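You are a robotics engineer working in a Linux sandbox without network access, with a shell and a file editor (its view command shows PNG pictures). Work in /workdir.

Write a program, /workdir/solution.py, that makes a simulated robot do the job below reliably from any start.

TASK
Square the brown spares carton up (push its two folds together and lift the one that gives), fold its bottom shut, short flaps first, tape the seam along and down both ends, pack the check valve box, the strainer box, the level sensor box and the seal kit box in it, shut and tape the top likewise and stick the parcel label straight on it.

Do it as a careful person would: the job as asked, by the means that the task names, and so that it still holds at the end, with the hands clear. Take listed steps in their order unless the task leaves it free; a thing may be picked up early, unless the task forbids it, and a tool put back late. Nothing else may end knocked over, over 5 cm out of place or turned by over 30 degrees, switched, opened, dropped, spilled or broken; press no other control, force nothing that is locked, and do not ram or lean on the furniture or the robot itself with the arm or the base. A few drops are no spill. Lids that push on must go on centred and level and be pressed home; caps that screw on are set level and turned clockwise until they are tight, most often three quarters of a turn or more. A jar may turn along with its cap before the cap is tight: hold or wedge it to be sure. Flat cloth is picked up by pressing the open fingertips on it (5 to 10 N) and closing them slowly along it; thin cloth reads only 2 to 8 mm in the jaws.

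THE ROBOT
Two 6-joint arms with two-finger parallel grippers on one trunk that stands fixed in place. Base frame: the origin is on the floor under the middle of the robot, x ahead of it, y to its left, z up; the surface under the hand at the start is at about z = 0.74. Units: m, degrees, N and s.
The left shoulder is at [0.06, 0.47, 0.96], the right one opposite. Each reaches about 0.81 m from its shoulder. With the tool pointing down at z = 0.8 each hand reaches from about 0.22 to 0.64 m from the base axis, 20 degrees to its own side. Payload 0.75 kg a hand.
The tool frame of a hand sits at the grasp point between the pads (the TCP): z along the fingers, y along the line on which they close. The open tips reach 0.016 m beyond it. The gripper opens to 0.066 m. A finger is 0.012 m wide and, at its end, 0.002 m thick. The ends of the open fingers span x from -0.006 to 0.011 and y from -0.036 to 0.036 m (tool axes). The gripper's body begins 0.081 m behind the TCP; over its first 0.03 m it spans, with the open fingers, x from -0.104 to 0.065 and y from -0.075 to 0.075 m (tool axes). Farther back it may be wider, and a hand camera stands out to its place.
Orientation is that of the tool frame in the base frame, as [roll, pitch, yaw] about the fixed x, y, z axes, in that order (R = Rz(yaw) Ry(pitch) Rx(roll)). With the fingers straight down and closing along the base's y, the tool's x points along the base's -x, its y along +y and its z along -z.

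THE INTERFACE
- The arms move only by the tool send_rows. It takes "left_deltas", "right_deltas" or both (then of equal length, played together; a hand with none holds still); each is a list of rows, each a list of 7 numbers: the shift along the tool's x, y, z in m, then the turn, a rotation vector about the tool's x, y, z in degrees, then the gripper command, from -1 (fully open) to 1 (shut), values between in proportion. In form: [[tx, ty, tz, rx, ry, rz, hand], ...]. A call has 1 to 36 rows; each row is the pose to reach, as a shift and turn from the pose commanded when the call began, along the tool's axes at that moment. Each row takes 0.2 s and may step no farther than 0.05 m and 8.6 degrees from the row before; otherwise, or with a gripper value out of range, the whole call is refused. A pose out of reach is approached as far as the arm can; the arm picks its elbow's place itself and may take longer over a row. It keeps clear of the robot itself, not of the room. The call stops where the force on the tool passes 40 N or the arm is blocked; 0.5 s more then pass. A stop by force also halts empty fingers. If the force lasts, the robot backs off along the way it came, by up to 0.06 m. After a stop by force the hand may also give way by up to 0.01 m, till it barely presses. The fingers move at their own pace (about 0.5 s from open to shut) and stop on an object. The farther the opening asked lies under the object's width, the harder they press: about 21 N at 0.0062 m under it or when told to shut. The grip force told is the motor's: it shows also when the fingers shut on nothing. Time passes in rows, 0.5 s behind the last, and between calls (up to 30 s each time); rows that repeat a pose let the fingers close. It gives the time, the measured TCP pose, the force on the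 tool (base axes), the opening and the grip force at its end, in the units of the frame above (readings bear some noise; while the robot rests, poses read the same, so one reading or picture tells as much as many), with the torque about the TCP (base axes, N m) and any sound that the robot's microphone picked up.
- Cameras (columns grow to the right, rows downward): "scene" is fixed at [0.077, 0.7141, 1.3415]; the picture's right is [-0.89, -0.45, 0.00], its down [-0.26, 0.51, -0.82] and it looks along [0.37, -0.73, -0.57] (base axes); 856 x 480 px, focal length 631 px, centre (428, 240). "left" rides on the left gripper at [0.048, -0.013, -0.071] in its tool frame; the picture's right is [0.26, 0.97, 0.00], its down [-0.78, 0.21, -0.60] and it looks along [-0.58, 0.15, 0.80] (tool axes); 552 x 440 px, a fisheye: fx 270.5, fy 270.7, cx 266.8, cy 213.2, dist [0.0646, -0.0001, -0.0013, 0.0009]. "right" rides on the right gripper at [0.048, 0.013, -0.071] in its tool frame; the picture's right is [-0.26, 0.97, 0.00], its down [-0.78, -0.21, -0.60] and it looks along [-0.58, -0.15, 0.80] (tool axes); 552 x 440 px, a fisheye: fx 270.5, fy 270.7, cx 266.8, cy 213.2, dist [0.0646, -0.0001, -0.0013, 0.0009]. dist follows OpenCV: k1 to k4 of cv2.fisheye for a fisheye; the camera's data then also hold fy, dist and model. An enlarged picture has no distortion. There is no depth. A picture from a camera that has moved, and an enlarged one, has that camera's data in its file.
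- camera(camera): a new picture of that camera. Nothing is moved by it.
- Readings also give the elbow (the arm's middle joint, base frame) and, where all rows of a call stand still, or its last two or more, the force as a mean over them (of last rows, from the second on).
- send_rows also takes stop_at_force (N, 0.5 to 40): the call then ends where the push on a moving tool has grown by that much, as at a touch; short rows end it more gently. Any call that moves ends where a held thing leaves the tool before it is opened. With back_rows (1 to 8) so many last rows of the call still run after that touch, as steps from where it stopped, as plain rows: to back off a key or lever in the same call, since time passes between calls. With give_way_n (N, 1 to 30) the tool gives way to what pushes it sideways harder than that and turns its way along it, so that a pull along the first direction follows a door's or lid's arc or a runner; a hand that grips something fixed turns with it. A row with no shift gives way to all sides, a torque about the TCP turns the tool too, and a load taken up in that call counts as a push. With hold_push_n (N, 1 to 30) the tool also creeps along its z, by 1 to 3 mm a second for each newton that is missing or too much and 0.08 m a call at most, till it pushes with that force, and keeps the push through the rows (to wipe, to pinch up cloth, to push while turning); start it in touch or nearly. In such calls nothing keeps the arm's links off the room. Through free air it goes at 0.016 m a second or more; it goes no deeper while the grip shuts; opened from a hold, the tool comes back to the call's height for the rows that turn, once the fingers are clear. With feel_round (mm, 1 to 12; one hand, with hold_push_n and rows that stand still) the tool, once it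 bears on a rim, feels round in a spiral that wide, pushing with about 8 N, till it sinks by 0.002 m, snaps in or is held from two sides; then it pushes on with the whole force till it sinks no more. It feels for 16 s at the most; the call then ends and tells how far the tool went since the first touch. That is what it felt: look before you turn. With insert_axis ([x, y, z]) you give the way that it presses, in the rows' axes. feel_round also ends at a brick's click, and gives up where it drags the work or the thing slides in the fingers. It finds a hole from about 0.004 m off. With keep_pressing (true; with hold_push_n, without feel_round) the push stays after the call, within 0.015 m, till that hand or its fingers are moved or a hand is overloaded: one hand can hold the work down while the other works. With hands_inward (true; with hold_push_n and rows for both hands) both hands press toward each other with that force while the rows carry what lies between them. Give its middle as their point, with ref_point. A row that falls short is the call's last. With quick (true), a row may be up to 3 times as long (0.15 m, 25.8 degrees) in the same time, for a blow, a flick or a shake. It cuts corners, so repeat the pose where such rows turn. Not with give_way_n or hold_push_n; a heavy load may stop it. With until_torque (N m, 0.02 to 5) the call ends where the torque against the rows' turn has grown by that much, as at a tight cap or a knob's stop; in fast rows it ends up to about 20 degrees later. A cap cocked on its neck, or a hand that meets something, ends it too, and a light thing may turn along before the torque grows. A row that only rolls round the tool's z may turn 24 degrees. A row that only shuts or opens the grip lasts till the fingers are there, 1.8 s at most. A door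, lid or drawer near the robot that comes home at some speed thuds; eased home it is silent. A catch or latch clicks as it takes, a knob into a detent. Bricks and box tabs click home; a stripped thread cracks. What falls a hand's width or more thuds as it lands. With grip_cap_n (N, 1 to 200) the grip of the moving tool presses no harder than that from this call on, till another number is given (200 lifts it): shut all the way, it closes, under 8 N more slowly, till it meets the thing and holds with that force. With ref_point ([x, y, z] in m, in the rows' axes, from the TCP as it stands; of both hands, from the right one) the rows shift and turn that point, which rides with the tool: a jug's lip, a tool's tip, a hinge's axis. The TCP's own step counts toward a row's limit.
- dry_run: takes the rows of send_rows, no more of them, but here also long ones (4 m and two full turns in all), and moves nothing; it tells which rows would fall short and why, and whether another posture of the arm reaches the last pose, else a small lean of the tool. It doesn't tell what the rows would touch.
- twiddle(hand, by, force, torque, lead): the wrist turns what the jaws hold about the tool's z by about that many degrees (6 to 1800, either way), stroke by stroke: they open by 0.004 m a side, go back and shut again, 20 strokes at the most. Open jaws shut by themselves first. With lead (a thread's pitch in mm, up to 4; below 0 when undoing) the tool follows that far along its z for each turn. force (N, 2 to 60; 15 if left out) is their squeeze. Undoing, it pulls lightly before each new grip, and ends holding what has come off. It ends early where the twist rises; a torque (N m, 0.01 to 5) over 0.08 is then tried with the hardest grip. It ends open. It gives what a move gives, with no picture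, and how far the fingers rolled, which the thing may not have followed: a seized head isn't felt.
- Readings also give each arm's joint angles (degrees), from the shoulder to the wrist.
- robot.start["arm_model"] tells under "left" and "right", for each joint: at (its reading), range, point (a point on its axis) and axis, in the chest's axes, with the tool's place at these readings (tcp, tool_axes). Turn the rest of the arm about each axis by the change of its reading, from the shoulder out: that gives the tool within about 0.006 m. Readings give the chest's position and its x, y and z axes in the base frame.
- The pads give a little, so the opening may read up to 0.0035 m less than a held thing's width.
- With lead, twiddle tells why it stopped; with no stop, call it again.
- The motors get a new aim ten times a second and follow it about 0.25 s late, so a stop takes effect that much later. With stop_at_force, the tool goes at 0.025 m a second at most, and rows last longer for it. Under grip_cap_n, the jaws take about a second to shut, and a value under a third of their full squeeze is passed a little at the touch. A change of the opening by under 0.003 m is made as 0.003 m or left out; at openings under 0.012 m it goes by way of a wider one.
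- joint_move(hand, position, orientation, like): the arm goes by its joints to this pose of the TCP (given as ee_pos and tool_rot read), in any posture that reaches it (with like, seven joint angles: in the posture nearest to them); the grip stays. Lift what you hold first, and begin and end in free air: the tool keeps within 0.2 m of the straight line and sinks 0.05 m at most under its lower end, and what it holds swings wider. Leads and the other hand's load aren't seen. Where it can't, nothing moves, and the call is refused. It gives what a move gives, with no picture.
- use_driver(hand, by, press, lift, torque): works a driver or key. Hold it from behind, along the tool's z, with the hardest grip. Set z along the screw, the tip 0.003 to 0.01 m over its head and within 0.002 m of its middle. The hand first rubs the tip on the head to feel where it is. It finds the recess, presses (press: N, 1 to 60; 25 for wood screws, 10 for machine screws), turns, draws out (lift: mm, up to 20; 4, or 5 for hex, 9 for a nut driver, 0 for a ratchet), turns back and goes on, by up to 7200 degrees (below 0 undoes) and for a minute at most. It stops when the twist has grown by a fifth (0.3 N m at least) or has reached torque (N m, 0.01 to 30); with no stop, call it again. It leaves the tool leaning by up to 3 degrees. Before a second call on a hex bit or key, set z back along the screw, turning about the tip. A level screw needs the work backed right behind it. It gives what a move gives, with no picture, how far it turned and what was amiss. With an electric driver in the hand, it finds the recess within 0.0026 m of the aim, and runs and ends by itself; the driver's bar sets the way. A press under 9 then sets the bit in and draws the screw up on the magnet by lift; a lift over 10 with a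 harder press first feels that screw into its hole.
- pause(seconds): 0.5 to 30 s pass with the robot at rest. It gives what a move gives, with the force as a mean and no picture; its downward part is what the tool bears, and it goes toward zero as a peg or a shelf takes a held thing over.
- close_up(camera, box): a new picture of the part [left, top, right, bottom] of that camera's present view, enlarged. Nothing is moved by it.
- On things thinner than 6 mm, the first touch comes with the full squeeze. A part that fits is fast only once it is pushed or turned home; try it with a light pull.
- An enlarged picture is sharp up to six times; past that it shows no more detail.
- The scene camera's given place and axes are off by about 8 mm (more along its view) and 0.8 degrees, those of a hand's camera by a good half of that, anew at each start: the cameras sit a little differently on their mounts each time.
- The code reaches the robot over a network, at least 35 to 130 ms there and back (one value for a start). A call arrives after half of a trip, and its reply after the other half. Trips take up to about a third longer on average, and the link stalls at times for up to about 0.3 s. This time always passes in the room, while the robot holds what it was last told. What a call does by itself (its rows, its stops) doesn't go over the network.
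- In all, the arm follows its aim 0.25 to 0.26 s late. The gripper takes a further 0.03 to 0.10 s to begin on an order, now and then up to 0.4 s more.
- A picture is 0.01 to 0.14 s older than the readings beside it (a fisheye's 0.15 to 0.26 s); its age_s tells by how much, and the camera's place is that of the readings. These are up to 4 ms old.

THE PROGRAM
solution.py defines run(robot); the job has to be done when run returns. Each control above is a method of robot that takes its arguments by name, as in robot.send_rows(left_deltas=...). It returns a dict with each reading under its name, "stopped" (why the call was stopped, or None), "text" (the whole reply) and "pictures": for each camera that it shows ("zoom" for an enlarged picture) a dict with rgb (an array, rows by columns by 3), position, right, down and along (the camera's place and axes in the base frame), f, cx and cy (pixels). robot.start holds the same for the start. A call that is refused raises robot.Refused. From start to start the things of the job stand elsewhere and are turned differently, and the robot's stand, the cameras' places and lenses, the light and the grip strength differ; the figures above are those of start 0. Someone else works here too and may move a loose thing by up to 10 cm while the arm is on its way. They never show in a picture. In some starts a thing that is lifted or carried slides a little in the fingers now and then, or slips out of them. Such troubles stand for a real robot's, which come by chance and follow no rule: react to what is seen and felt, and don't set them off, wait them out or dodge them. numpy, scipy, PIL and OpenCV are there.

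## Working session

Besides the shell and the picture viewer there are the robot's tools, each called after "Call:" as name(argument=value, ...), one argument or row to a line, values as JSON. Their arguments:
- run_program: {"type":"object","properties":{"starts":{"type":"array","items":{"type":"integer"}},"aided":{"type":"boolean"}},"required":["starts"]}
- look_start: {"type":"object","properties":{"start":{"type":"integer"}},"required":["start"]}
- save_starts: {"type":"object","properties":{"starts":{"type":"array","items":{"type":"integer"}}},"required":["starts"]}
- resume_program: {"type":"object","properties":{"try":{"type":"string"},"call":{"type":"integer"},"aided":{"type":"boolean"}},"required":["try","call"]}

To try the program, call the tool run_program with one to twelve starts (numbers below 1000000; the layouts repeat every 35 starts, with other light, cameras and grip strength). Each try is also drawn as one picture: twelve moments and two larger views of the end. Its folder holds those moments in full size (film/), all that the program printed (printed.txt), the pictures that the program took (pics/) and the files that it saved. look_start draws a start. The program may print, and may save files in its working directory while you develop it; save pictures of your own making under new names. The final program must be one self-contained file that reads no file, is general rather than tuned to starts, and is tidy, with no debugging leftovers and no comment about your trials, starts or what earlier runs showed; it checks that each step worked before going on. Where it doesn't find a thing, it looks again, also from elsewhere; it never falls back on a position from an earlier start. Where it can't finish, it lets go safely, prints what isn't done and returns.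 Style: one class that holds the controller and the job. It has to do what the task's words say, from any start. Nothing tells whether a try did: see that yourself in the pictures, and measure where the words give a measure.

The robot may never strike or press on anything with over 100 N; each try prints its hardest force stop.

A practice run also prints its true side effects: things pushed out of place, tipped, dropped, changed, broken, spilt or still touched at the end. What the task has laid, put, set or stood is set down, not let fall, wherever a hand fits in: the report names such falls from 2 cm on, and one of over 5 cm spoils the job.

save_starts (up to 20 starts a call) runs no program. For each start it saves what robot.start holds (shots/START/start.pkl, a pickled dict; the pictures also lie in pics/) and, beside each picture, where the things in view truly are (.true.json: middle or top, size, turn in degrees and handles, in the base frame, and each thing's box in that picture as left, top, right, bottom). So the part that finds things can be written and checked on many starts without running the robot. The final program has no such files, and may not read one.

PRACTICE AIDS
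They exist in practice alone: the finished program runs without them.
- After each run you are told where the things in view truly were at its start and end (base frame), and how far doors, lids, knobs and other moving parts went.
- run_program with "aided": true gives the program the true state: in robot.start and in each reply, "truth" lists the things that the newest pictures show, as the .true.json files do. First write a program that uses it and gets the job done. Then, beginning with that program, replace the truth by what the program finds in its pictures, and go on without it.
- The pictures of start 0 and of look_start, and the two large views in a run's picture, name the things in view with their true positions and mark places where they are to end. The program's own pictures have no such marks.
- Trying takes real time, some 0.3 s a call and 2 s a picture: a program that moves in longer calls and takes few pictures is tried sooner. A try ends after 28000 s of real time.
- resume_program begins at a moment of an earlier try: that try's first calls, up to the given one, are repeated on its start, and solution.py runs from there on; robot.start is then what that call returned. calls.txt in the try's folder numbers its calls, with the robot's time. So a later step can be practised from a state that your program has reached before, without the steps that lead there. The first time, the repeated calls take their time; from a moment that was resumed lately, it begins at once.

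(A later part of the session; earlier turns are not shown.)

```bash
cd /workdir && cat src/35_find.py src/45_plan.py
```

```text
    def sighting(self, hand, target, distance, axes):
        """The tool pose from which the hand's camera sees a point over the fingertips."""
        return tool_at(target, axes, self.mount[hand][:3, 3] + unit((-0.36, 0, 0.93)) * distance)

    def look_at(self, hand, target, distance, toward=None, tilts=(10, 25, 40)):
        toward = heading(SHOULDER[hand] - target) if toward is None else toward
        views = [(far, tilt, swing) for far in (1, 1.25) for tilt in tilts for swing in (0, -25, 25)]
        ways = [[self.sighting(hand, target, distance * far, leaning(tilt, toward + swing, "under"))]
                for far, tilt, swing in views]
        costs = [far + abs(tilt - tilts[0]) / 60 + abs(swing) / 80 for far, tilt, swing in views]
        self.approach(hand, *ways, gap=JAW, costs=costs, without=())
        return self.look(hand)

    def overview(self, hands):
        """Pictures of the table from high up."""
        views = []
        for hand in hands:
            for x in (0.3, 0.49):
                self.approach(hand, [pose((x, 0.28 * SIDE[hand] - 0.08, 1.08), leaning(0, 180, "under"))], gap=JAW)
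                views.append(self.look(hand))
        return views

    def varied_views(self, hand, target, count=6):
        """Pictures of a point from postures that differ as much as can be."""
        tools = [self.sighting(hand, target, distance, leaning(tilt, toward) @ rz(roll))
                 for tilt, distance in ((10, 0.36), (25, 0.25), (35, 0.45), (45, 0.33), (60, 0.27), (60, 0.45))
                 for toward in range(0, 360, 30) for roll in range(0, 360, 60)]
        options = np.array([q for tool in tools if tool[0, 3] > 0.22 for q, in postures(hand, [tool])
                            if abs(q[3]) < 110 and q[0] > -5 and q[2] < 135 and strain(q[None]) < 0.1
                            and self.room(hand, q).min() > 0.02])
        chosen, weights, views = [self.goal[hand]], vec(1, 2, 2, 0.5, 1, 0.4), []
        for _ in range(count):
            chosen.append(options[cdist(options * weights, chosen * weights).min(1).argmax()])
        del chosen[0]
        while chosen:
            self.travel(hand, chosen.pop(np.abs(chosen - self.goal[hand]).max(1).argmin()))
            views.append(self.look(hand))
        return views

    # ---- finding things

    @property
    def carton(self):
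        return self.things["carton"]

    def note(self, name, frame, form=None):
        """Notes where a thing is, and the room that it takes. A form is a shape followed by its values."""
        self.things[name], self.forms[name] = frame, form or self.forms[name]
        corners = np.vstack([carry(own, CORNERS * half) for own, half, _ in built(self.forms[name])])
        self.blocks[name] = [block(frame @ own, low, high)
                             for own, low, high in BULK.get(name, [(pose(), corners.min(0), corners.max(0))])]

    def expect_carton(self, frame, form, mishaps=()):
        """Notes how the carton should be after a step, and the other forms that it may have taken."""
        self.note("carton", frame, form)
        self.mishaps["carton"] = list(mishaps)

    def judge(self, name, guess, form, views):
        """Fits a thing to the pictures from a guess (x, y, yaw). Gives how well they agree, its frame and its form."""
        (shape, *values), (_, height, step) = form, MODELS[name]

        def parts(x, y, yaw, rise, *values):
            return placed(on_table(x, y, yaw, height + rise), shape(*values))

        nearest = min(np.linalg.norm(view["pose"][:3, 3] - on_table(*guess, height)[:3, 3]) for view in views)
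        reaches = [reach for reach in (24, 12, 6) if reach < 6 or reach * nearest < 400 * step] + [4, 3]
        values, met, _ = fit(parts, (*guess, 0, *values), (step, step, 8, 0.003, *FORM_LEEWAY.get(shape, ())), views, reaches)
        return (met * cover(skin(parts(*values), step / 2), pose(), views)[0],
                on_table(*values[:3], height + values[3]), (shape, *values[4:]))

    def recognise(self, name, views, anywhere=False):
        """Searches pictures for a thing, near its last place or anywhere. Notes it and tells if it was found."""
        (_, height, step), last = MODELS[name], self.things.get(name)
        area, yaws = grid((0.2, -0.85), (0.9, 0.65), step), np.arange(0, 360, 15.0)
        if last is not None and not anywhere:
            area = area[np.linalg.norm(area[:, :2] - last[:2, 3], axis=1) < 0.13]
        if name in ("carton", "leaflet"):
            yaws = np.arange(-45, 46, 7.5) + (90 * (name == "carton") if last is None else yaw_of(last))
        others, level = self.obstacles((name, *BOXES, "gun", "table", "unknown")), area + UP * (TABLE + 0.005)
        area = area[(distances([self.tabletop], level)[0] < 0) & (distances(others, level).min(0) > 0.008)]
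        best, sure = (0, None, None), 0.55 if name == "carton" else 0.33
        for searching in (True,) if last is None else (False, True):
            for form in [self.forms[name], *self.mishaps[name]]:
                if best[0] < sure:
                    guesses = search(built(form), height, views, area, yaws, step) if searching else [place_of(last)]
                    best = max([best, *(self.judge(name, guess, form, views) for guess in guesses)], key=lambda one: one[0])
        found = best[0] > (0.33 if name == "carton" and last is not None else 0.2)
        if found:
            self.note(name, *best[1:])
        return found

    def inspect(self, name, *hands):
        """Finds a thing from places that show it well."""
        for distance in (1, 1.4):
            if name not in self.things:
                break
            corners = np.vstack([carry(inv(frame), CORNERS * half) for frame, half in self.blocks[name]])
            radius = np.linalg.norm(corners - corners.mean(0), axis=1).max()
            views = [self.look_at(hand, corners.mean(0), distance * (0.17 + radius)) for hand in hands]
            if self.recognise(name, views):
                return views
        views = self.overview(hands)
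        if not self.recognise(name, views, anywhere=True):
            raise Trouble(f"the {name} is nowhere to be seen")
        return views

    def confirm(self, name, hand):
        """A last look at a thing from close by."""
        expected, seen = self.things[name], self.recognise(name, [self.look(hand)])
        if apart(expected, self.things[name]) > 0.015 or not (seen or self.tries):
            raise Trouble(f"the {name} is no longer where it was")

    def close_in(self, name, hands, approach):
        """Approaches a thing and looks at it again, till it is found where it was expected."""
        for _ in range(4):
            expected, result = self.things[name], approach()
            seen = self.recognise(name, [self.look(hand) for hand in hands])
            if not seen:
                self.inspect(name, *hands)
            if apart(expected, self.things[name]) < 0.025:
                return result if seen else approach()
        raise Trouble(f"the {name} does not stay in its place")

    def outline_table(self, views):
        cells = grid((0.1, -1), (1.1, 0.8), 0.008) + UP * TABLE
        green = np.array([likeness(tints_at(view, project(view, cells[None]))[0], 0) for view in views])
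        cells = cells[np.nansum(green, 0) > 0.5 * np.isfinite(green).sum(0) + 0.3]
        middle, size, yaw = cv2.minAreaRect(np.float32(cells[:, :2]))
        self.tabletop = block(on_table(*middle, yaw), (*-vec(*size) / 2, -1), (*vec(*size) / 2, 1))

    def survey(self):
        """Calibrates both arms on the flat carton, and finds the table's outline and all that lies on it."""
        self.blocks["unknown"] = [block(pose(), (0, -1, 0), (1, 1, TABLE + 0.08)), block(pose(), (0.62, -1, 0), (1, 1, 1.05))]
        for _ in range(3):
            views = self.overview(SIDE)
            self.calibrate(views)
            self.outline_table(views)
            if not self.recognise("carton", views, anywhere=True):
                continue
            for hand in SIDE:
                self.park(OTHER[hand])
                views += self.varied_views(hand, carry(self.carton, (-0.075, 0, 0)))
            self.note("carton", self.calibrate(views, place_of(self.carton)))
            if self.judge("carton", place_of(self.carton), (flat_shape,), views)[0] > 0.65:
                break
        else:
            raise Trouble("the flat carton is not seen well enough to calibrate the arms")
        self.park("right")
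        self.outline_table(views)
        for name in list(MODELS)[1:]:
            if not (self.recognise(name, views[:4], True) or self.recognise(name, views, True)):
                self.inspect(name, *SIDE)
        del self.blocks["unknown"]
    # ---- where to work

    def clearance(self, frame, points, names):
        return distances([one for name in names for one in self.blocks[name]], carry(frame, points)).min()

    def inside(self, points):
        """How far points are from the table's edges."""
        return -distances([self.tabletop], points).max()

    def plan_places(self):
        """Chooses where the carton is squared, where it is folded and packed, and where it is taped."""
        fixed, start = ("label", "leaflet", "gun"), self.carton
        edge = 0.4 - self.inside(vec(0.4, -0.2, TABLE)[None])
        sheet, upright = outline(-0.26, 0.11, 0.125, 0.01), outline(-0.115, 0.115, 0.09)
        squaring = np.vstack([
            sweep("left", [chisel("left", x, z) for x, z in ((0.11, 0), (0.135, 0), (0.16, 0.1), (0.27, 0.15))]),
            sweep("right", [chisel("right", x, 0) for x in (-0.25, -0.285)]),
            *(sweep(hand, [pose((0, 0.032, 0.1)) @ spindle(hand, out, 90) for out in (END, 0.15)]) for hand in SIDE),
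            *(outline(0, 0.11 + 1.1 * z, 0.125, z) for z in (0.03, 0.055, 0.08))])
        turning = np.vstack([sweep(hand, [pose((0, y, z)) @ spindle(hand, out, roll, roll) for out in (END, 0.15)
                                          for y, z, roll in ((-0.025, 0.163, 90), (0, 0.062, 180))]) for hand in SIDE])
        at_first = min(0.012, self.clearance(start, sheet, fixed))

        def lack(have, need, scale=0.01):
            return (max(0, need - have) / scale) ** 2

        def from_left(frame, point=(0, 0, 0)):
            return np.linalg.norm(carry(frame, point)[:2] - SHOULDER["left"][:2])

        def flat_cost(frame):
            cost = lack(self.clearance(frame, sheet, fixed), 0.02) + lack(self.clearance(frame, squaring, fixed), 0.02)
            cost += lack(0.61, from_left(frame, (0.11, 0, 0)))
            cost += lack(carry(frame, [(0.11, 0.048, 0), (-0.26, 0.048, 0)])[:, 0].min(), edge + 0.03)
            cost += lack(self.clearance(blend(start, frame, 0.5), sheet, fixed), at_first, 0.005)
            return cost + (np.linalg.norm(frame[:2, 3] - (0.38, -0.1)) / 0.1) ** 2 + ((yaw_of(frame) - 92) / 15) ** 2

        def bench_cost(frame):
            cost = lack(self.clearance(frame, upright, fixed), 0.02) + lack(self.clearance(frame, turning, fixed), 0.02)
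            cost += lack(0.605, from_left(frame)) + lack(frame[0, 3], edge + 0.07)
            cost += lack(0.565, stretch("right", frame @ flap_grip("right", SHUT["top"], -42, 0.08, 70)))
            return cost + (np.linalg.norm(frame[:2, 3] - (0.37, -0.06)) / 0.1) ** 2 + ((yaw_of(frame) - 100) / 10) ** 2

        places = [on_table(x, y, yaw) for x in np.arange(0.3, 0.47, 0.015) for y in np.arange(-0.2, 0.04, 0.015)
                  for yaw in (78, 86, 93, 100, 107)]
        self.flat_place, self.bench = min(places, key=flat_cost), min(places, key=bench_cost)
        if flat_cost(start) < flat_cost(self.flat_place) + 0.5:
            self.flat_place = start
        out = np.clip(edge + 0.11, 0.385, 0.41)
        self.tape_places = {"bottom": on_table(out, -0.187, 125), "top": on_table(out, -0.22, 130)}

    def work_area(self):
        """What has to be free of boxes for the carton and the hands."""
        areas = [(blend(self.carton, self.flat_place, share), (-0.26, -0.13), (0.13, 0.13)) for share in (0.3, 0.6)]
        areas += [(self.flat_place, (-0.26, -0.13), (0.18, 0.13)), (self.flat_place, (0, -0.05), (0.27, 0.05)),
                  (self.bench, (-0.13, -0.125), (0.15, 0.125)), (self.bench, (0, -0.05), (0.24, 0.05)),
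                  (self.tape_places["bottom"], (-0.15, -0.11), (0.15, 0.1))]
        return [block(frame, (*low, -1), (*high, 1)) for frame, low, high in areas]

    def free_spot(self, name):
        """A place for a box that is off the work area, clear of other things and easy to reach."""
        size = self.size(name)
        others = self.obstacles((name, "table", "stand"))
        area, ring = self.work_area(), outline(-size[0] / 2, size[0] / 2, size[1] / 2)
        fingers = outline(-0.02, 0.02, size[1] / 2 + 0.02)

        def cost(frame):
            points = carry(frame, ring)
            margins = (distances(area, points).min() - 0.01, distances(others, points).min() - 0.03,
                       distances(others, carry(frame, fingers)).min() - 0.025,
                       self.inside(points) - 0.03)
            away = np.linalg.norm(frame[:2, 3] - SHOULDER["left"][:2])
            return (np.minimum(margins, 0) ** 2).sum() / 0.01 ** 2 + ((away - 0.46) / 0.1) ** 2

        spots = [on_table(x, y, heading(SHOULDER["left"][:2] - (x, y)) + 25)
                 for x in np.arange(0.26, 0.63, 0.02) for y in np.arange(0.06, 0.6, 0.02)]
        return min(spots, key=cost)
```

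```bash
cd /workdir && cat src/50_carton.py src/55_boxes.py
```

```text
    # ---- squaring and turning the carton

    def slide_flat(self, goal):
        """Slides the flat carton to the goal under two pressing fingertips."""

        def finger(hand, z, share=0.0, tilt=30, swing=0):
            place = (0.085 if hand == "left" else -0.17, 0.03, z)
            axes = leaning(tilt, OWN_END[hand] + SIDE[hand] * swing)
            return blend(self.carton, goal, share) @ tool_at(place, axes, (0, 0, TIP))

        sliding = [(0.009, share) for share in np.linspace(0, 1, 5)]
        styles = [{"tilt": tilt, "swing": swing} for tilt in (25, 40, 52) for swing in (0, 35, -30)]
        finger = self.line_up("carton", finger, [(0.1,), *sliding, (0.07, 1)], dict.fromkeys(SIDE, 0), styles)
        self.both(finger, [(0.025,)])
        self.settle(*SIDE)
        self.both(finger, sliding[:1], step=0.003, pushes=dict.fromkeys(SIDE, -UP * 4))
        self.both(finger, sliding[1:], step=0.007, twist=2)
        self.both(finger, [(0.02, 1), (0.07, 1)], step=0.01, pushes=dict.fromkeys(SIDE, np.zeros(3)))
        self.note("carton", goal)

    def square_up(self):
        """Pushes the folds together, lifts the right one and bends the tube past square so that it stays open."""
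        table = dict.fromkeys(SIDE, 0.0)

        def left(x, z):
            return self.carton @ chisel("left", x, table["left"] + z)

        def arc(angle, reach, tilt=41, rise=0.0):
            x, z = -LONG / 2 - reach * cos(angle), 0.0035 + reach * sin(angle)
            return self.carton @ chisel("right", x, table["right"] + z + rise, tilt)

        def over(angles):
            return [arc(angle, WIDE, 3, -0.011 * min(1, (150 - angle) / 40)) for angle in angles]

        def tips():
            return [carry(inv(self.carton) @ self.where(hand), CHISEL[hand]) for hand in SIDE]

        def span():
            return np.linalg.norm(np.subtract(*tips()))

        def approach():
            self.approach("left", [left(0.135, 0.12), left(0.107, 0), left(0.27, 0.15)], gap=0)
            self.approach("right", [arc(first, 0.175, rise=0.11), *(arc(angle, WIDE) for angle in np.linspace(first, 90, 4)),
                                    *over((90, 145))], gap=JAW)

        first = min(90, (*self.forms["carton"], 2)[1])
        self.close_in("carton", SIDE, approach)
        if first < 10 and apart(self.carton, self.flat_place) > 0.05:
            raise Trouble("the carton is not where there is room to square it")
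        self.glide(left(0.13, 0.02), arc(first, 0.172, rise=0.012))
        self.settle(*SIDE)
        if first < 10:
            self.glide(left(0.13, -0.004), arc(0, 0.172, rise=-0.0075), step=0.003, rest=2, pushes=dict.fromkeys(SIDE, -UP * 2))
            table = {hand: tip[2] for hand, tip in zip(SIDE, tips())}
            self.glide(left(0.13, 0.02), arc(first, 0.172, rise=0.012), step=0.006, pushes=dict.fromkeys(SIDE, np.zeros(3)))
        wanted = rise = (0, 0.002, -0.0015, 0.001, 0.003)[self.tries % 5]
        for _ in range(3):
            self.glide(left(0.122, 0.001), arc(first, 0.164, rise=rise), step=0.005, pushes={"left": -UP})
            self.glide(left(0.106, 0.001), arc(first, 0.14, rise=rise), step=0.004)
            miss = carry(inv(self.carton) @ arc(first, 0.147, rise=wanted), CHISEL["right"])[2] - tips()[1][2]
            if abs(miss) < 0.001 or first > 10:
                break
            rise += 0.8 * miss
        shut = span()
        self.glide(right=[arc(angle, 0.135 + angle / 6000, rise=rise) for angle in np.arange(first, max(first, 34) + 1, 2)])
        if first < 10 and span() > shut - 0.009:
            self.glide(right=[arc(20, 0.148), arc(first, 0.148), arc(first, 0.17)], step=0.006)
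            raise Trouble("the carton's folds did not give")
        self.glide(right=[arc(angle, 0.143 if angle < 61 else 0.146) for angle in np.linspace(max(first, 36), 90, 14)])
        self.glide(right=arc(90, 0.146, 3))
        self.glide(right=arc(90, 0.139, 3), step=0.003)
        self.expect_carton(self.carton, (tube_shape, 85), [(tube_shape, 55), (tube_shape, 25), (flat_shape,)])
        self.glide(left=[left(0.135, 0.004), left(0.16, 0.1), left(0.27, 0.15)], step=0.015, pushes={"left": np.zeros(3)})
        self.glide(right=over(range(90, 146, 5)), step=0.01, rest=2)
        self.glide(right=over(range(145, 89, -5)), step=0.01)
        self.back_off("right", self.carton[:3, :3] @ vec(-0.02, 0, 0.04))

    def turn_over(self, grip, roll, goal, level):
        """Squeezes the end walls between both hands, rolls the carton about its length and sets it down.

        grip is where the roll's axis passes through the carton, goal is the table frame under that axis at
        the end and level the axis's height there.
        """
        corners = np.vstack([carry(own, CORNERS * half) for own, half, _ in built(self.forms["carton"])]) - (0, *grip)
        lift = np.hypot(*corners[:, 1:].T).max() + 0.025
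        if min(self.clearance(frame, outline(-END, END, lift, 0.06), self.things.keys() - {"carton"})
               for frame in (self.carton @ pose((0, grip[0], 0)), goal)) < 0.015:
            lift += 0.065

        def tip(hand, out, height, share=0.0, angle=0.0, toward=0, sense=1):
            axis = blend(self.carton @ pose((0, *grip)), goal, share)
            axis[2, 3] = TABLE + height
            return axis @ spindle(hand, out, roll, angle, toward, sense)

        def squeeze(frame, force):
            return {hand: -SIDE[hand] * force * frame[:3, 0] for hand in SIDE}

        def check_hold():
            if np.linalg.norm(np.subtract(*(carry(self.where(hand), (0, 0, TIP)) for hand in SIDE))) < LONG - 0.012:
                raise Trouble("the carton slipped from between the hands")

        held = END - 0.002
        turning = [(held, lift, angle / roll, angle) for angle in np.arange(0, roll + 1, 15.0)]
        stations = [(0.15, grip[1] + 0.03), (0.14, grip[1]), *turning, (held, level, 1, roll), (0.15, level, 1, roll)]
        styles = [{"toward": toward, "sense": sense} for toward in (0, -20, 20) for sense in (1, -1)]
        tip = self.line_up("carton", tip, stations, {"left": 0, "right": JAW}, styles)
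        self.both(tip, stations[1:2])
        self.settle(*SIDE)
        self.both(tip, [(END + 0.004, grip[1])], step=0.005)
        self.both(tip, [(held, grip[1])], step=0.001, pushes=squeeze(self.carton, 11))
        self.both(tip, turning[:1], step=0.008)
        check_hold()
        self.both(tip, turning[1:], step=0.01, twist=5, pushes=squeeze(goal, 11))
        check_hold()
        self.both(tip, [(held, level, 1, roll)], step=0.008)
        self.both(tip, [(END + 0.004, level, 1, roll)], step=0.001, pushes=squeeze(goal, 0))
        self.both(tip, stations[-1:], step=0.008)

    # ---- flaps

    def splay_long_flaps(self):
        """Bends both long top flaps outward, to make room for a hand."""
        hinge = SHUT["top"] - 0.0025

        def finger(hand, angle, off=0.004, out=0.056):
            s = SIDE[hand]
            place = (0, s * (0.073 + out * sin(angle) - off * cos(angle)), hinge + out * cos(angle) + off * sin(angle))
            return self.carton @ tool_at(place, leaning(36, OWN_END[hand], "under"), (0, 0, TIP))

        bend = [(angle,) for angle in range(0, 76, 5)]
        finger = self.line_up("carton", finger, [(0, 0.02, 0.13), *bend[::3]], dict.fromkeys(SIDE, 0))
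        self.both(finger, [(0, 0.02)], step=0.012)
        self.settle(*SIDE)
        self.both(finger, bend[:4], step=0.005, pushes=dict.fromkeys(SIDE, -UP * 3))
        self.both(finger, bend[4:], step=0.008)
        self.call("pause", seconds=10)
        self.both(finger, [*bend[:3:-2], (15, 0.015, 0.07), (5, 0.02, 0.13)], pushes=dict.fromkeys(SIDE, np.zeros(3)))
        self.expect_carton(self.carton, standing("top", -42, -42), [standing("top", *pair) for pair in ((-10, -55), (-55, -10))])

    def fold_short_flaps(self, side):
        """Bends both short flaps far in, so that they stay about level when let go."""
        hinge = SHUT[side] - 0.006

        def straddle(hand, angle, off=0.002, out=0.045):
            s = SIDE[hand]
            axes = leaning(np.interp(angle, (0, 60, 100, 150), (50, 45, 33, 20)), OWN_END[hand])
            place = (s * (LONG / 2 - out * sin(angle) + off * cos(angle)), 0, hinge + out * cos(angle) + off * sin(angle))
            return self.carton @ tool_at(place, axes, (0, 0.034 * np.sign(axes[2, 1]), TIP))

        bend = [(angle,) for angle in range(2, 147, 4)]
        straddle = self.line_up("carton", straddle, [(0, 0.05), *bend[::4]], dict.fromkeys(SIDE, JAW))
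        self.both(straddle, [(0, 0.015)])
        self.settle(*SIDE)
        self.both(straddle, bend[:18])
        self.both(straddle, bend[18:], pushes={hand: -2 * UP + 1.5 * s * self.carton[:3, 0] for hand, s in SIDE.items()})
        self.settle(*SIDE)
        self.call("pause", seconds=28)
        self.both(straddle, [*bend[:12:-3], (50, 0.04, 0.07)], pushes=dict.fromkeys(SIDE, np.zeros(3)))
        form = self.forms["carton"]
        self.expect_carton(self.carton, (*form[:5], 86), [(*form[:5], 45), form])

    def fold_long_flaps(self, side, goal):
        """Pinches and folds both long flaps, takes the carton to the goal and leaves the left hand holding them down."""
        shut = SHUT[side]

        def pinch(hand, share, back=0.0, way=0.0, rise=0.0, tilt=60):
            first = self.forms["carton"][3 + (hand == "right")]
            return blend(self.carton, goal, way) @ flap_grip(hand, shut + rise, first + (74 - first) * share, back, tilt)

        folding = [(share, 0, 0, -0.003) for share in np.linspace(0, 1, 16)]
        moving = [(1, 0, way, 0) for way in np.linspace(0, 1, 5)]
        styles = [{"tilt": tilt} for tilt in (60, 52, 68, 44, 76)]
        pinch = self.line_up("carton", pinch, [(0, 0.08), *folding[::3], *moving], dict.fromkeys(SIDE, 0.05), styles)
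        self.settle(*SIDE)
        self.both(pinch, [(0,)], step=0.01)
        self.settle(*SIDE)
        self.jaws(0, 0)
        for first, last in ((0, 7), (7, 10), (10, 12), (12, 16)):
            self.both(pinch, folding[first:last], twist=5)
            if self.lag(*SIDE) > 0.018:
                self.both(pinch, folding[last::-1], twist=5)
                raise Trouble("the long flaps jam on the short ones")
        self.both(pinch, moving, step=0.008, twist=3)
        self.settle(*SIDE, within=0.003)
        self.note("carton", goal)
        self.blocks["carton"] = [block(goal, (-END, -0.08, 0), (END, 0.08, shut + 0.055))]
        self.mishaps["carton"] = [standing(side, 50, 50, 88)]
        self.call("pause", seconds=10)
        eased = np.interp(42, (self.forms["carton"][3], 74), (0, 1))
        with suppress(Trouble):
            self.glide(left=[pinch("left", share, 0, 1) for share in np.linspace(0.97, eased, 6)], twist=5)
        self.jaws(left=0.025)
        self.glide(left=pinch("left", eased, 0.06, 1), step=0.015)
        self.straddle_seam(side)
        self.jaws(right=0.012)
        self.glide(right=[pinch("right", 0.95, 0.05, 1), pinch("right", 0.95, 0.09, 1, 0.04)], step=0.012)
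        self.press_seam(side)

    def clamp(self, side, y, z):
        return self.carton @ tool_at((0.07, y, SHUT[side] + z), leaning(45, 0, "under"), (0.006, 0, TIP))

    def straddle_seam(self, side):
        """Sets one fingertip of the left hand on each long flap."""
        clamp = partial(self.clamp, side)
        self.approach("left", [clamp(0.012, 0.085), clamp(0, 0)], gap=JAW)
        self.glide(left=clamp(0.012, 0.055))
        self.settle("left")
        self.glide(left=[clamp(0.012, 0.038), clamp(0.005, 0.027), clamp(0, 0.017)], step=0.006, rest=2,
                   gaps={"left": [JAW, JAW, 0.055]}, pushes={"left": -UP * 6})

    def press_seam(self, side):
        self.glide(left=self.clamp(side, 0, 0), step=0.004, rest=2, gaps={"left": [0.055, 0.046]}, pushes={"left": -UP * 17})
        self.expect_carton(self.carton, standing(side, 90, 90, 90), [standing(side, 50, 50, 88)])

    # ---- boxes

    def size(self, name):
        """Length, width and height of a box as it lies."""
        frame, half, _ = built(self.forms[name])[0]
        return 2 * np.abs(frame[:3, :3] @ half)

    def footprint(self, name):
        length, width, _ = self.size(name)
        return outline(-length / 2, length / 2, width / 2, 0)

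    def may_have_toppled(self, name):
        self.forms[name], self.mishaps[name] = MODELS[name][:1], [(partial(box_shape, name, True),)]

    def choose_grip(self, name, tilts, along=0.0, leans=(0,)):
        """The easiest grip across a box's width, as (cost, tool pose in the box's frame); the first tilt is best."""
        _, width, height = self.size(name)
        choices = [(roll, tilt, lean) for roll in ROLLS for tilt in tilts for lean in leans]
        grips = [roll @ pose((along, 0, height - 0.005), rx(lean) @ leaning(tilt, 0, "under"))
                 for roll, tilt, lean in choices]
        ways = [descent(self.things[name] @ grip) for grip in grips]
        costs = [abs(tilt - tilts[0]) / 15 + abs(lean) / 6 for _, tilt, lean in choices]
        cost, which, _ = self.easiest("left", ways, costs, (name,), width + 0.02)
        return cost, None if which is None else grips[which]

    def take_box(self, name, choose):
        """Picks a box up with the grip that choose() gives."""

        def approach():
            held = choose()[1]
            if held is None:
                raise Trouble(f"the {name} box is out of reach")
            self.approach("left", descent(self.things[name] @ held), gap=self.size(name)[1] + 0.02, without=(name,))
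            return held

        held = self.close_in(name, ["left"], approach)
        grip, width = self.things[name] @ held, self.size(name)[1]
        self.glide(left=[shifted(grip, UP * rise) for rise in (0.06, 0.035)])
        self.settle("left")
        self.confirm(name, "left")
        self.glide(left=grip, step=0.008)
        self.settle("left")
        if self.lag("left") < 0.009:
            self.jaws(left=0)
        if abs(self.opening("left") - width + 0.002) > 0.005:
            self.may_have_toppled(name)
            raise Trouble(f"the fingers missed the {name} box")
        self.hold("left", name, held, self.footprint(name))
        self.back_off("left", UP * 0.06)

    def release_box(self, name, room):
        """Opens the jaws a little wider than the box, once it is felt to be still held and in its place."""
        width = self.size(name)[1]
        if self.opening("left") < width / 2 or self.lag("left") > 0.015:
            raise Trouble(f"the {name} box did not get to its place")
        self.jaws(left=width + room)
        self.unload("left")

    def put_box(self):
        """Puts the held box on a free spot, turned so that it is easy to pack from there."""
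        name, held = self.holding["left"], self.held["left"]
        spot = self.free_spot(name)
        spots = [spot @ pose(matrix=rz(angle)) @ roll for angle in (0, 15, -15) for roll in ROLLS]
        spot = spots[self.approach("left", *[[shifted(spot @ held, UP * 0.07), spot @ held] for spot in spots], without=())]
        self.glide(left=shifted(spot @ held, UP * 0.025))
        self.settle("left")
        self.glide(left=shifted(spot @ held, UP * 0.001), step=0.005)
        self.release_box(name, 0.018)
        self.note(name, spot)
        self.back_off("left", UP * 0.07)

    def drag_box(self, name):
        """Drags a box that is out of reach toward the left arm, under a fingertip."""
        height, others = self.size(name)[2], self.obstacles((name, "table"))
        toward = heading(SHOULDER["left"] - self.things[name][:3, 3])
        ring = carry(self.things[name], self.footprint(name) + UP * height / 2)

        def cost(swing):
            way = [ring + rz(toward + swing)[:, 0] * far for far in (0.02, 0.045, 0.07)]
            return max(0, 0.012 - distances(others, np.vstack(way)).min()) / 0.005 - cos(swing)

        pull = rz(toward + min(range(-70, 71, 10), key=cost))[:, 0]

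        def finger(hand, rise, far=0.0, tilt=55, swing=0):
            box = self.things[name]
            spot = carry(box, (0.012 * np.sign(box[:3, 0] @ pull), 0, height))
            return tool_at(spot + UP * rise + pull * far, leaning(tilt, toward + swing), (0, 0, TIP))

        styles = [{"tilt": tilt, "swing": swing} for swing in (0, -25, 25) for tilt in (45, 58, 33)]
        finger = self.line_up(name, finger, [(0.07, 0.03), (0,), (0, 0.07)], {"left": 0}, styles)
        self.glide(left=finger("left", 0.015))
        self.settle("left")
        self.glide(left=finger("left", 0), step=0.003, pushes={"left": -UP * 4})
        self.glide(left=finger("left", 0, 0.07), step=0.005)
        self.back_off("left", UP * 0.06)
        self.note(name, shifted(self.things[name], pull * 0.07))

    def move_box(self, name):
        choose = partial(self.choose_grip, name, (15, 0, 28, 40, 50), leans=(0, 12, -12))
        for _ in range(3):
            if choose()[0] > 9:
                self.drag_box(name)
                self.inspect(name, "left")
        self.take_box(name, choose)
        self.put_box()

    def in_the_way(self, name):
        return distances(self.work_area(), carry(self.things[name], self.footprint(name))).min() < 0

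    def clear_boxes(self):
        """Moves the boxes that lie where the carton is worked on, or that could not be packed from where they lie."""
        for name in sorted(BOXES, key=lambda name: np.linalg.norm(self.things[name][:3, 3] - SHOULDER["left"])):
            if self.in_the_way(name) or self.packing_grip(name)[0] > 4:
                self.move_box(name)

    @staticmethod
    def packing_style(name):
        """The hand's tilt and its place along the box, so that it fits between the short flaps."""
        return (31, 0.016) if SLOTS[name][0] < 0 else (15, -0.007)

    def packing_grip(self, name):
        tilt, along = self.packing_style(name)
        return self.choose_grip(name, (tilt, tilt - 9, tilt + 9), along)

    def pack(self, name):
        if self.tries:
            self.inspect(name, "left")
        if self.packing_grip(name)[0] > 6:
            self.move_box(name)
        self.inspect("carton", "left")
        self.take_box(name, partial(self.packing_grip, name))
        (tilt, along), (x, y) = self.packing_style(name), SLOTS[name]
        grip = pose((along, 0, self.size(name)[2] - 0.005), leaning(tilt, 0, "under"))

        def slot(rise, share=1.0):
            high = max(0, rise - 0.11) / 0.08
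            axes = ry(16 * high) @ rx(11 * np.sign(y) * (1 - high))
            return self.carton @ pose((x, y * share, 0.033 + rise), axes) @ pose((0, 0, -0.017)) @ grip

        self.approach("left", [slot(0.19), slot(0.11), slot(0)])
        self.glide(left=slot(0.11))
        self.settle("left")
        self.glide(left=slot(0.04), step=0.01)
        self.settle("left")
        self.glide(left=slot(0), step=0.005)
        self.release_box(name, 0.007)
        del self.things[name]
        self.glide(left=[slot(0.04, 0.85), slot(0.11, 0.7), slot(0.19, 0.6)], step=0.012)

    def in_carton(self, name, views):
        """Whether pictures show a fair patch of a box's colour inside the carton."""
        length, width, height = BOXES[name]
        cells = carry(self.carton, grid((-0.105, -0.07), (0.105, 0.07), 0.004) + UP * (height + 0.005))
        colour = COLOUR[box_shape(name)[0][2]]
        shown = np.any([likeness(tints_at(view, project(view, cells[None]))[0], colour) > 0.7 for view in views], 0)
        return shown.sum() * 0.004 ** 2 > 0.25 * length * width
```

```bash
cd /workdir && cat src/60_tape.py src/65_label.py dev/devtail.py; cat dev/z3.py dev/z4.py dev/consts.py
```

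```text
    # ---- taping

    def over_gun(self, frame, rises, **options):
        """Brings the right hand over the handle of a gun that lies at frame. Gives its pose there for any rise."""

        def grip(pitch, swing, rise):
            high = max(0, rise - 0.06)
            axes = rz(swing * (1 + high / 0.06)) @ aim(vec(cos(pitch), 0, -sin(pitch)), vec(1, 0, 0))
            return frame() @ pose((high / 3 - 0.045, -0.017, rise - 0.004), axes)

        styles = [(pitch, swing) for pitch in (48, 56, 64) for swing in (0, 6, -6, 12, -12)]
        ways = [[grip(*style, rise) for rise in rises] for style in styles]
        costs = [pitch / 8 + abs(swing) / 6 for pitch, swing in styles]
        return partial(grip, *styles[self.approach("right", *ways, costs=costs, without=("gun",), **options)])

    def take_gun(self):
        grip = self.close_in("gun", ["right"], lambda: self.over_gun(lambda: self.things["gun"], (0.14, 0.06, 0), gap=0.05))
        self.glide(right=grip(0.06))
        self.settle("right")
        self.glide(right=grip(0), step=0.01)
        self.settle("right")
        self.jaws(right=0)
        if not 0.012 < self.opening("right") < 0.024:
            raise Trouble("the fingers missed the tape gun's handle")
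        self.gun_home = self.things["gun"] if self.gun_home is None else self.gun_home
        self.hold_gun(pose((-0.047, -0.012, -0.008), aim(vec(cos(36), 0, -sin(36)), vec(1, 0, 0))))
        self.glide(right=[grip(0.06), grip(0.14)], step=0.015, rest=2)

    def hold_gun(self, held):
        self.hold("right", "gun", held, GUN_OUTLINE)
        self.load["right"] = (GUN_MASS, carry(inv(held), (0.02, 0, 0)))
        self.tip["right"] = carry(inv(held), ROLLER)

    def check_held_gun(self):
        """Sees how the gun sits in the fingers."""
        view, tool = self.look("right"), self.where("right")

        def held(*change):
            return self.held["right"] @ nudge(change)

        change, met, _ = fit(lambda *change: placed(tool @ inv(held(*change)), gun_shape()), np.zeros(6),
                             (6, 1, 6, 2, 8, 3), [view], (30, 20, 10, 5, 3))
        if met < 0.25:
            raise Trouble("the tape gun does not sit right in the hand")
        self.hold_gun(held(*change))

    def put_gun(self):
        """Lays the gun back in its place, or a little aside while the carton has still to be turned over."""
        spot = self.gun_home if self.side_up() == "top" else self.gun_rest()
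        grip = self.over_gun(lambda: spot, (0.14, 0.06, 0))
        self.glide(right=grip(0.06))
        self.settle("right")
        self.glide(right=grip(0), step=0.005)
        self.unload("right")
        self.jaws(right=0.05)
        self.note("gun", spot)
        self.glide(right=[grip(0.06), grip(0.14)], step=0.012)

    def gun_rest(self):
        """A place for the gun, near its own, that leaves room for the hand that turns the carton over."""
        hand = carry(self.carton, sweep("right", [pose((0, 0, 0.117)) @ spindle("right", out, 180) for out in (END, 0.16)]))
        hand = hand[hand[:, 2] < TABLE + 0.085, :2]

        def cost(far):
            points = carry(shifted(self.gun_home, (0, -far, 0)), GUN_OUTLINE)
            return far + 10 * max(0, 0.07 - cdist(points[:, :2], hand).min()) + 20 * max(0, 0.02 - self.inside(points))

        return shifted(self.gun_home, (0, -min(np.arange(0, 0.25, 0.02), key=cost), 0))

    def tape_seam(self, side):
        """Rolls one strip up the right end, along the seam and down the left end, and cuts it."""
        carton, level, r = self.carton, SHUT[side], ROLLER_RADIUS
        along = carton[:3, 0]

        def roller(x, z, lean):
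            """The gun is slanted where the reach ends, and leans less where the hand would meet the robot's plate."""
            slant = 0
            for _ in range(40):
                axes = rz(slant) @ aim(vec(0, 1, 0), vec(-sin(lean), 0, -cos(lean)))
                tool = carton @ tool_at((x, 0, level + z), axes, ROLLER) @ self.held["right"]
                q = inverse("right", tool, None, -360)
                if abs(slant) < 12 and (stretch("right", tool) > 0.58 or q[1] > 66):
                    slant += np.sign(lean)
                elif lean > 68 and q is not None and carry(
                        self.command_for("right", q, 0), hand_points())[:, 2].min() < PLATE:
                    lean -= 1
                else:
                    break
            return tool

        def corner(z):
            return carton @ tool_at((0.06, -0.06, SHUT[side] + z), leaning(52, -38, "under"), (0.006, 0, TIP))

        def roll(stations, push, step=0.005):
            self.glide(right=[roller(*station) for station in stations], step=step, twist=3, pushes={"right": push})

        def bite(end, z, lean, push):
            """Presses the roller on an end wall till the tape is heard to run. Gives the roller's place."""
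            for inward in (0.004, 0.008, 0.012, 0.017):
                roll([(end * (wall - inward), z, lean)], push, step=0.002)
                if "rip" in self.heard:
                    break
            return end * (wall - inward)

        wall, depth, first, last = END + r, 0.036, -55, 82
        course = [(-wall - 0.04, 0.06, -30), (-wall - 0.025, -depth, first), (-wall, 0.03, -30), (0, r, 0),
                  (wall, r, 40), (wall, 0, last), (wall, -depth, last), (wall, -depth, 35)]
        self.approach("right", [roller(*station) for station in course])
        self.settle("right")
        self.check_held_gun()
        self.glide(right=roller(*course[1]), step=0.012)
        self.settle("right")
        roll([(-wall - 0.004, -depth, first)], along * 0, step=0.004)
        self.heard = []
        x = bite(-1, -depth, first, along * 3 + UP)
        roll([(x, -0.02, -58), (x, 0.003, first)], along * 3 + UP * 2, step=0.004)
        roll([(-wall, 0.02, -45), (-END - 0.005, 0.026, -22), (-END + 0.01, 0.024, 0)], along)
        roll([(-END + 0.016, r - 0.005, 2)], -UP * 6 + along)
        roll([(-0.02, r - 0.005, 2)], -UP * 6 + along * 2, step=0.006)
        touch = carry(inv(carton) @ self.where("right"), self.tip["right"])[2] - r
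        level += np.clip(touch - level, -0.01, 0.01)
        self.back_off("left", UP * 0.02)
        self.glide(left=[corner(0.025), corner(0.005)], gaps={"left": 0})
        self.glide(left=corner(0), step=0.002, pushes={"left": -UP * 12})
        roll([(0.06, r - 0.004, 10), (END - 0.01, r, 32), (END + 0.006, r + 0.003, 38)], -UP * 6 + along * 2, step=0.006)
        roll([(wall + 0.008, 0.004, 60), (wall + 0.012, -0.018, last)], -UP)
        self.heard = []
        roll([(wall, -0.022, last)], -along * 4 - UP, step=0.002)
        x = bite(1, -0.028, last, -along * 4 - UP)
        roll([(x - 0.003, z, last) for z in (-0.038, -0.048)], -along * 4 - UP, step=0.003)
        roll([(wall + 0.008, -0.046, last)], along * 0, step=0.004)
        roll([(wall + 0.04, -0.04, 25)], along * 0, step=0.008)
        roll([(wall + 0.04, 0.04, 15), (0.05, 0.09, 0), (-0.08, 0.1, -10)], along * 0, step=0.02)
        self.back_off("left", UP * 0.05)
        self.check_held_gun()

    def tape_seen(self, views, points):
        """The share of these points of the carton's middle plane that pictures show tape at, or right beside."""
        points = carry(self.carton, np.asarray(points)[:, None] + [(0, y, 0) for y in (-0.012, -0.006, 0.006, 0.012)])
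        shown = np.any([likeness(tints_at(view, project(view, points)), COLOUR["tape"]) > 0.5 for view in views], 0)
        return shown.any(1).mean()

    def is_taped(self, side):
        """Whether the flaps are down, with tape along the seam and down both ends."""
        shut, views = SHUT[side], self.inspect("carton", *SIDE)
        if min(self.flaps(side)[:2]) < 80:
            return False
        shares = [self.tape_seen(views, [(x, 0, shut) for x in np.linspace(-0.1, 0.1, 21)])]
        for hand, s in SIDE.items():
            view = self.look_at(hand, carry(self.carton, (s * END, 0, shut - 0.03)), 0.2,
                                yaw_of(self.carton) + OWN_END[hand] - 25 * (hand == "right"), (25, 10))
            shares.append(self.tape_seen([view], [(s * END, 0, shut - depth) for depth in np.linspace(0.01, 0.035, 11)]))
        return min(shares) > 0.9


    # ---- the label

    def peel_label(self):
        """Peels the label off its feeder by the free end."""

        def pinch(hand, back=0.0, rise=0.0, swing=0):
            return self.things["label"] @ tool_at((LABEL[1] / 2 - 0.017 + back, 0, rise), leaning(70, swing), (0, 0, TIP))

        way = [(0.06, 0.05), (0.035,), (), (0, 0.02), (0.02, 0.09)]
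        pinch = self.line_up("label", pinch, way, {"left": 0.022}, [{"swing": swing} for swing in (0, -20, -40)])
        self.glide(left=pinch("left", *way[1]), step=0.012)
        self.settle("left")
        self.glide(left=pinch("left"), step=0.005)
        self.settle("left")
        self.jaws(left=0)
        self.glide(left=[pinch("left", *station) for station in way[3:]], step=0.005)
        self.hold("left", "peeled label", inv(self.things["label"]) @ pinch("left"),
                  [(-LABEL[1] / 2, y, z) for y in (-0.038, 0.038) for z in (-0.06, 0.02)])

    def stick_label(self):
        """Lays the label on the carton along the seam, pins it down, lets go of it and presses it on."""
        if not self.holding["left"]:
            self.park("right")
            self.peel_label()
        spot = self.carton @ pose((*LABEL_SPOT, SHUT["top"]))

        def pinch(rise, back=0.0):
            return spot @ pose((back, 0, rise)) @ self.held["left"]

        def fingers(x, y, z):
            return spot @ tool_at((x, y, z), leaning(8, 90, "under"), (0.002, 0, TIP))

        def dab(x, y, force):
            self.glide(right=fingers(x, y, 0.012), pushes={"right": np.zeros(3)})
            self.glide(right=fingers(x, y, 0), step=0.004, pushes={"right": -UP * force})

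        self.approach("left", [pinch(0.1), pinch(0)])
        self.glide(left=pinch(0.06), step=0.01)
        self.settle("left")
        self.glide(left=pinch(0.025), step=0.005)
        self.glide(left=pinch(0.007), step=0.004)
        self.settle("left")
        self.unload("left")
        self.approach("right", [fingers(-0.008, 0, 0.08), fingers(-0.008, 0, 0)], gap=0.03)
        self.glide(right=fingers(-0.008, 0, 0.03))
        self.settle("right")
        dab(-0.008, 0, 12)
        self.jaws(left=0.008)
        self.glide(left=[pinch(0.006, 0.03), pinch(0.01, 0.06)], step=0.004)
        self.glide(left=pinch(0.08, 0.1))
        for x, y in ((0.031, 0), (0.031, 0.023), (-0.031, 0.023), (-0.031, -0.023), (0.031, -0.023)):
            self.back_off("right", UP * 0.015)
            dab(x, y, 7)
        self.back_off("right", UP * 0.06)

    def is_labelled(self):
        """Whether the label lies on the carton's top. Tells if it is askew, as that cannot be mended."""
        if self.holding["left"]:
            return False
        views = self.inspect("carton", *SIDE)

        def label(x, y, yaw):
            return placed(self.carton @ pose((x, y, SHUT["top"]), rz(yaw)), label_shape())

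        values, met, _ = fit(label, (*LABEL_SPOT, 0), (0.02, 0.02, 8), views, (24, 12, 6, 3))
        if met > 0.4 and abs(values[2]) > 7:
            print(f"Not done as asked: the label is askew by {abs(values[2]):.0f} degrees.")
        return met > 0.4


# ======== development only
import time,signal,pickle,builtins,base64,zlib,traceback,sys,os
np.set_printoptions(precision=4, suppress=True, linewidth=200)
_T0=time.time(); _LOG=[]; MOCK=bool(os.environ.get('MOCKRUN'))
def log(*a):
    if not _LOG: _LOG.append(open('log.txt','w'))
    builtins.print(*a,file=_LOG[0],flush=True)
def keep(name,obj): pickle.dump(obj,open(name+'.pkl','wb'))
TN={'carton':('brown spares carton',180),'label':('parcel label',-90),'gun':('blue tape gun',0),'leaflet':('carton leaflet',90),**{n:(n+' box',0) for n in BOXES}}
SPY=[]
def mm(v): return ','.join(f'{1000*x:.0f}' for x in v)
def angles(T):
    g=lambda n:(f"{T['brown spares carton '+n]['now']:.0f}" if 'brown spares carton '+n in T else '.')
    return f"w{g('left wall') if g('left wall')!='.' else g('right wall')} "+' '.join(e[0].upper()+'/'.join(g(f'{s} {e} flap') for s in('front','back','left','right')) for e in('bottom','top'))
def true_frame(c,name,T):
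    t=T.get(TN[name][0])
    if not t or name not in c.things: return None
    F=c.things[name]
    if name=='carton' and c.forms[name][0] is standing_shape:
        yaw=yaw_of(F)+wrap(t['yaw']-yaw_of(F),180); b=T.get('brown spares carton back wall'); y=rz(yaw)[:,1]
        m=(np.array(t['centre'])+b['centre'])/2 if b else np.array(t['centre'])-y*.075*np.sign((np.array(t['centre'])-F[:3,3])@y)
        return on_table(*m[:2],yaw)
    return on_table(*t['centre'][:2],t['yaw']+TN[name][1],MODELS[name][1])@pose((-.0965*(name=='leaflet'),0,0))
class Dev(CartonPacker):
    n=0; seen={}; limit=5000; T={}; scores=[]; short=0
    def call(s,name,**kw):
        if time.time()-_T0>s.limit: raise SystemExit('watchdog')
        signal.alarm(400)
        r=super().call(name,**kw); s.n+=1
        if name in('send_rows','joint_move'): s.T={}
        if name in('camera','close_up'): s.T={**s.T,**{t['name']:t for t in r.get('truth') or []}}
        for k in r:
            if 'out of reach' in k: log(' SHORT',s.n,s.at(),k[:5],str(r[k])[:90])
        if r.get('stopped'): log(' STOP',s.n,s.at(),r['stopped'][:110])
        if r.get('heard'):
            w=str(r['heard']).replace(',',' ').split(); log(' ~',s.n,s.at(),' '.join(f'{w.count(x)}{x}' for x in dict.fromkeys(w)))
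        return r
    def at(s):
        f=sys._getframe(1)
        while f.f_back and f.f_code.co_name in('call','send','follow','glide','both','roll','back_off','travel','approach','settle','jaws','anchor','bite','dab','<lambda>','close_in','line_up','follow'): f=f.f_back
        return f'{f.f_code.co_name[:8]}{f.f_lineno-f.f_code.co_firstlineno}'
    def look(s,hand):
        v=super().look(hand); v['n']=s.n; v['T']=s.T; return v
    def judge(s,*a):
        r=super().judge(*a); s.scores.append(r); return r
    def follow(s,paths,*a,**k):
        if MOCK:
            for h,p in paths.items():
                x=strain(np.array(p)); B=[s.body(h,q,s.gap[h]) for q in p[::-3]]; tag=s.at().rstrip("0123456789")
                if x>5 and tag not in('overview','varied_v'): s.seen[f'{h[0]} strain {tag}']=max(round(x),s.seen.get(f'{h[0]} strain {tag}',0))
                for n,b in s.blocks.items():
                    r=min((distances(b,P)-t).min() for P,t in B)
                    if r<.002 and n not in('table','carton') and not(tag[:4] in('take','drag','put_') and n in(*BOXES,'gun')) and not(tag[:5]=='stick' and n=='label'):
                        w=f'{h[0]} {n[:5]} {tag}'; s.seen[w]=min(round(1000*r),s.seen.get(w,9))
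        return super().follow(paths,*a,**k)
    def bare(s):
        d={k:v for k,v in s.__dict__.items() if k not in('robot','reading','scores')}
        d['forms']=(s.forms['carton'][0].__name__,*s.forms['carton'][1:]); d['mishaps']=[(f[0].__name__,*f[1:]) for f in s.mishaps['carton']]
        return {**d,'reading':{k:v for k,v in s.reading.items() if k not in('pictures','truth','text')}}
    def recognise(s,name,views,anywhere=False):
        s.scores=[]; old=s.things.get(name); T={}
        for v in views: T.update(v['T'])
        if not MOCK: keep(f'r{s.n:04d}{name[:4]}',(s.bare(),name,[{k:x for k,x in v.items() if k not in('tints','shown')} for v in views]))
        if MOCK:
            if old is None:
                s.things[name]=pose(); s.note(name,true_frame(s,name,T))
            return True
        ok=super().recognise(name,views,anywhere); F=true_frame(s,name,T); o=''
        if ok and old is not None: e=inv(old)@s.things[name]; o+=f' mv {mm(e[:2,3])},{yaw_of(e):.0f}'
        if ok and F is not None: e=inv(F)@s.things[name]; o+=f' err {mm(e[:3,3])},{wrap(yaw_of(e),180):.0f}'
        if name=='carton' and s.forms[name][1:]: o+=f" form {np.round(s.forms[name][1:][-4:]).astype(int).tolist()} {angles(T)}"
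        log(f" [{s.n}] {name[:5]} {sys._getframe(1).f_code.co_name[:3]} {'/'.join(f'{100*r[0]:.0f}' for r in s.scores)}{'' if ok else ' NO'}{o}")
        return ok
    def glide(s,*a,**k):
        super().glide(*a,**k)
        if SPY and not MOCK:
            tag=s.at()
            if SPY[0](tag): s.spy(tag)
    def spy(s,tag):
        p=s.scene; X=carry(inv(camera_pose(p)),carry(s.carton,(0,0,.1))); u=X[:2]/X[2]*p['f']+(p['cx'],p['cy']); w=int(np.clip(.3*p['f']/X[2],72,400)); h=int(w*.56)
        x=int(np.clip(u[0],w,856-w)); y=int(np.clip(u[1],h,480-h)); r=s.call('close_up',camera='scene',box=[x-w,y-h,x+w,y+h]); t=s.T.get('brown spares carton')
        log(f'  <{s.n}>',tag,' '.join(f"{h[0]}e {mm((s.where(h)-s.aimed(h))[:3,3]@s.carton[:3,:3])}" for h in SIDE),t and f"C {mm(carry(inv(s.carton),t['centre']))} y{wrap(t['yaw']-yaw_of(s.carton),180):.0f} t{t['tilt']}",angles(s.T),s.roller())
    def roller(s):
        t=s.T.get('blue tape gun')
        if not t or not s.load['right'] or 'handles' not in t: return ''
        G=s.where('right')@inv(s.held['right']); a=carry(G,(-.0935,-.017,0))-G[:3,3]; b=np.array(t['handles'][0])-t['centre']
        R=Rotation.align_vectors([b],[a])[0].as_matrix()@G[:3,:3]; P=np.array(t['centre'])+R@ROLLER; F=true_frame(s,'carton',s.T) if 'brown spares carton' in s.T else s.carton
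        return f"ROLL true {mm(carry(inv(F),P))} thought {mm(carry(inv(s.carton)@G,ROLLER))}"
    def plan_places(s):
        super().plan_places(); log(' places',[(*F[:2,3].round(2).tolist(),round(yaw_of(F))) for F in(s.carton,s.flat_place,s.bench)],'edge',round(.4-s.inside(vec(.4,-.2,TABLE)[None]),3))
    def check_held_gun(s):
        old=s.held['right']
        if MOCK: return
        keep(f'r{s.n+1:04d}held',(s.bare(),'held',[]))
        super().check_held_gun(); t=s.T.get('blue tape gun'); o=''
        if t and 'handles' in t: G=s.where('right')@inv(s.held['right']); o=f"err c {mm(G[:3,3]-t['centre'])} h {mm(carry(G,(-.0935,-.017,0))-t['handles'][0])}"
        log(f' [{s.n}] held',mm(s.held['right'][:3,3]),turn_of(inv(old)@s.held['right']).round(1),'roller mv',mm(carry(inv(s.held['right']),ROLLER)-carry(inv(old),ROLLER)),o)
    def tape_seen(s,views,points):
        r=super().tape_seen(views,points); MOCK or log(f' [{s.n}] tape {r:.2f}'); return r if not MOCK else 1-(sys._getframe(1).f_code.co_name=='is_upright')
    def in_carton(s,name,views):
        if MOCK: return True
        keep(f'r{s.n:04d}in',(s.bare(),name,[{k:x for k,x in v.items() if k not in('tints','shown')} for v in views]))
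        r=super().in_carton(name,views); log(f' [{s.n}] in {name[:5]} {r}'); return r
    def lag(s,*h):
        r=super().lag(*h); f=sys._getframe(1).f_code.co_name
        if f!='settle' and not MOCK: log(f' lag {f[:6]} {1000*r:.0f}')
        return r*(f=='settle' or not MOCK)
    def is_labelled(s): return MOCK or super().is_labelled()
    def let_go(s):
        e=sys.exc_info()
        if MOCK and e[1]: raise e[1]
        if e[1]: log(' TROUBLE',s.n,str(e[1])[:70],[f'{f.name[:8]}{f.lineno}' for f in traceback.extract_tb(e[2])][1:4])
        super().let_go()
    def mark(s,name):
        if s.seen: log(' ',name,str(s.seen).replace("'",'')); s.seen.clear()
        keep('state_'+name,s.bare()); MOCK or log('==',name,'tries',s.tries+1,'call',s.n,'t',int(s.reading['time_s']),'wall',int(time.time()-_T0))
if MOCK:
    Dev.calibrate=lambda s,views,flat=None:flat and on_table(*flat); Dev.judge=lambda *a:(1,)
    Dev.outline_table=lambda s,views:setattr(s,'tabletop',block(pose(),(s.robot.edge,-.9,0),(s.robot.edge+.74,.45,2)))
def restore(c,d):
    c.__dict__.update(d); f=lambda x:(globals()[x[0]],*x[1:])
    if 'shape' in d: d={**d,'forms':(d['shape'],*d['forms']['carton']),'mishaps':[]}; c.holding={h:None for h in SIDE}; c.held=dict(c.holding); c.tries=0; c.things={n:on_table(*place_of(F)) if n in BOXES else F for n,F in c.things.items()}
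    c.forms={**{n:m[:1] for n,m in MODELS.items()},'carton':f(d['forms'])}; c.mishaps={**{n:[] for n in MODELS},'carton':[f(x) for x in d['mishaps']]}
def begin(robot):
    signal.alarm(400); c=Dev.__new__(Dev)
    if STATE:
        restore(c,pickle.loads(zlib.decompress(base64.b64decode(STATE)))); c.robot=robot; c.reading={**c.reading,**robot.start}
    else:
        c.__init__(robot); c.scene={k:v for k,v in robot.start['pictures']['scene'].items() if k!='rgb'}
    return c
NAMES='survey square stand shortsb tapeb flip splay pack shortst tapet tidy label'.split()
def drive(robot,until=None,before=None):
    c=begin(robot); steps=list(zip(NAMES,c.steps()))
    try:
        for name,(_,step,check) in steps[NAMES.index(FROM)+1 if FROM else 0:]:
            if before: before(c,name)
            if not c.attempt(step,check): raise RuntimeError('gave up')
            c.mark(name)
            if name==until: return c
        for h in SIDE: c.park(h)
    except Exception as e:
        if MOCK: raise
        log('FAILED',name,repr(e),[f'{f.name}{f.lineno}' for f in traceback.extract_tb(sys.exc_info()[2])][1:]); c.mark('failed')
    return c
SPY.append(lambda tag: tag[:4] in('slid','squa','turn','spla','fold','tape','stic','pack','drag','stra','pres','peel'))
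def run(robot): drive(robot)
SPY.append(lambda tag: tag[:4] in('tape',))
def run(robot): drive(robot,'tapeb')
```

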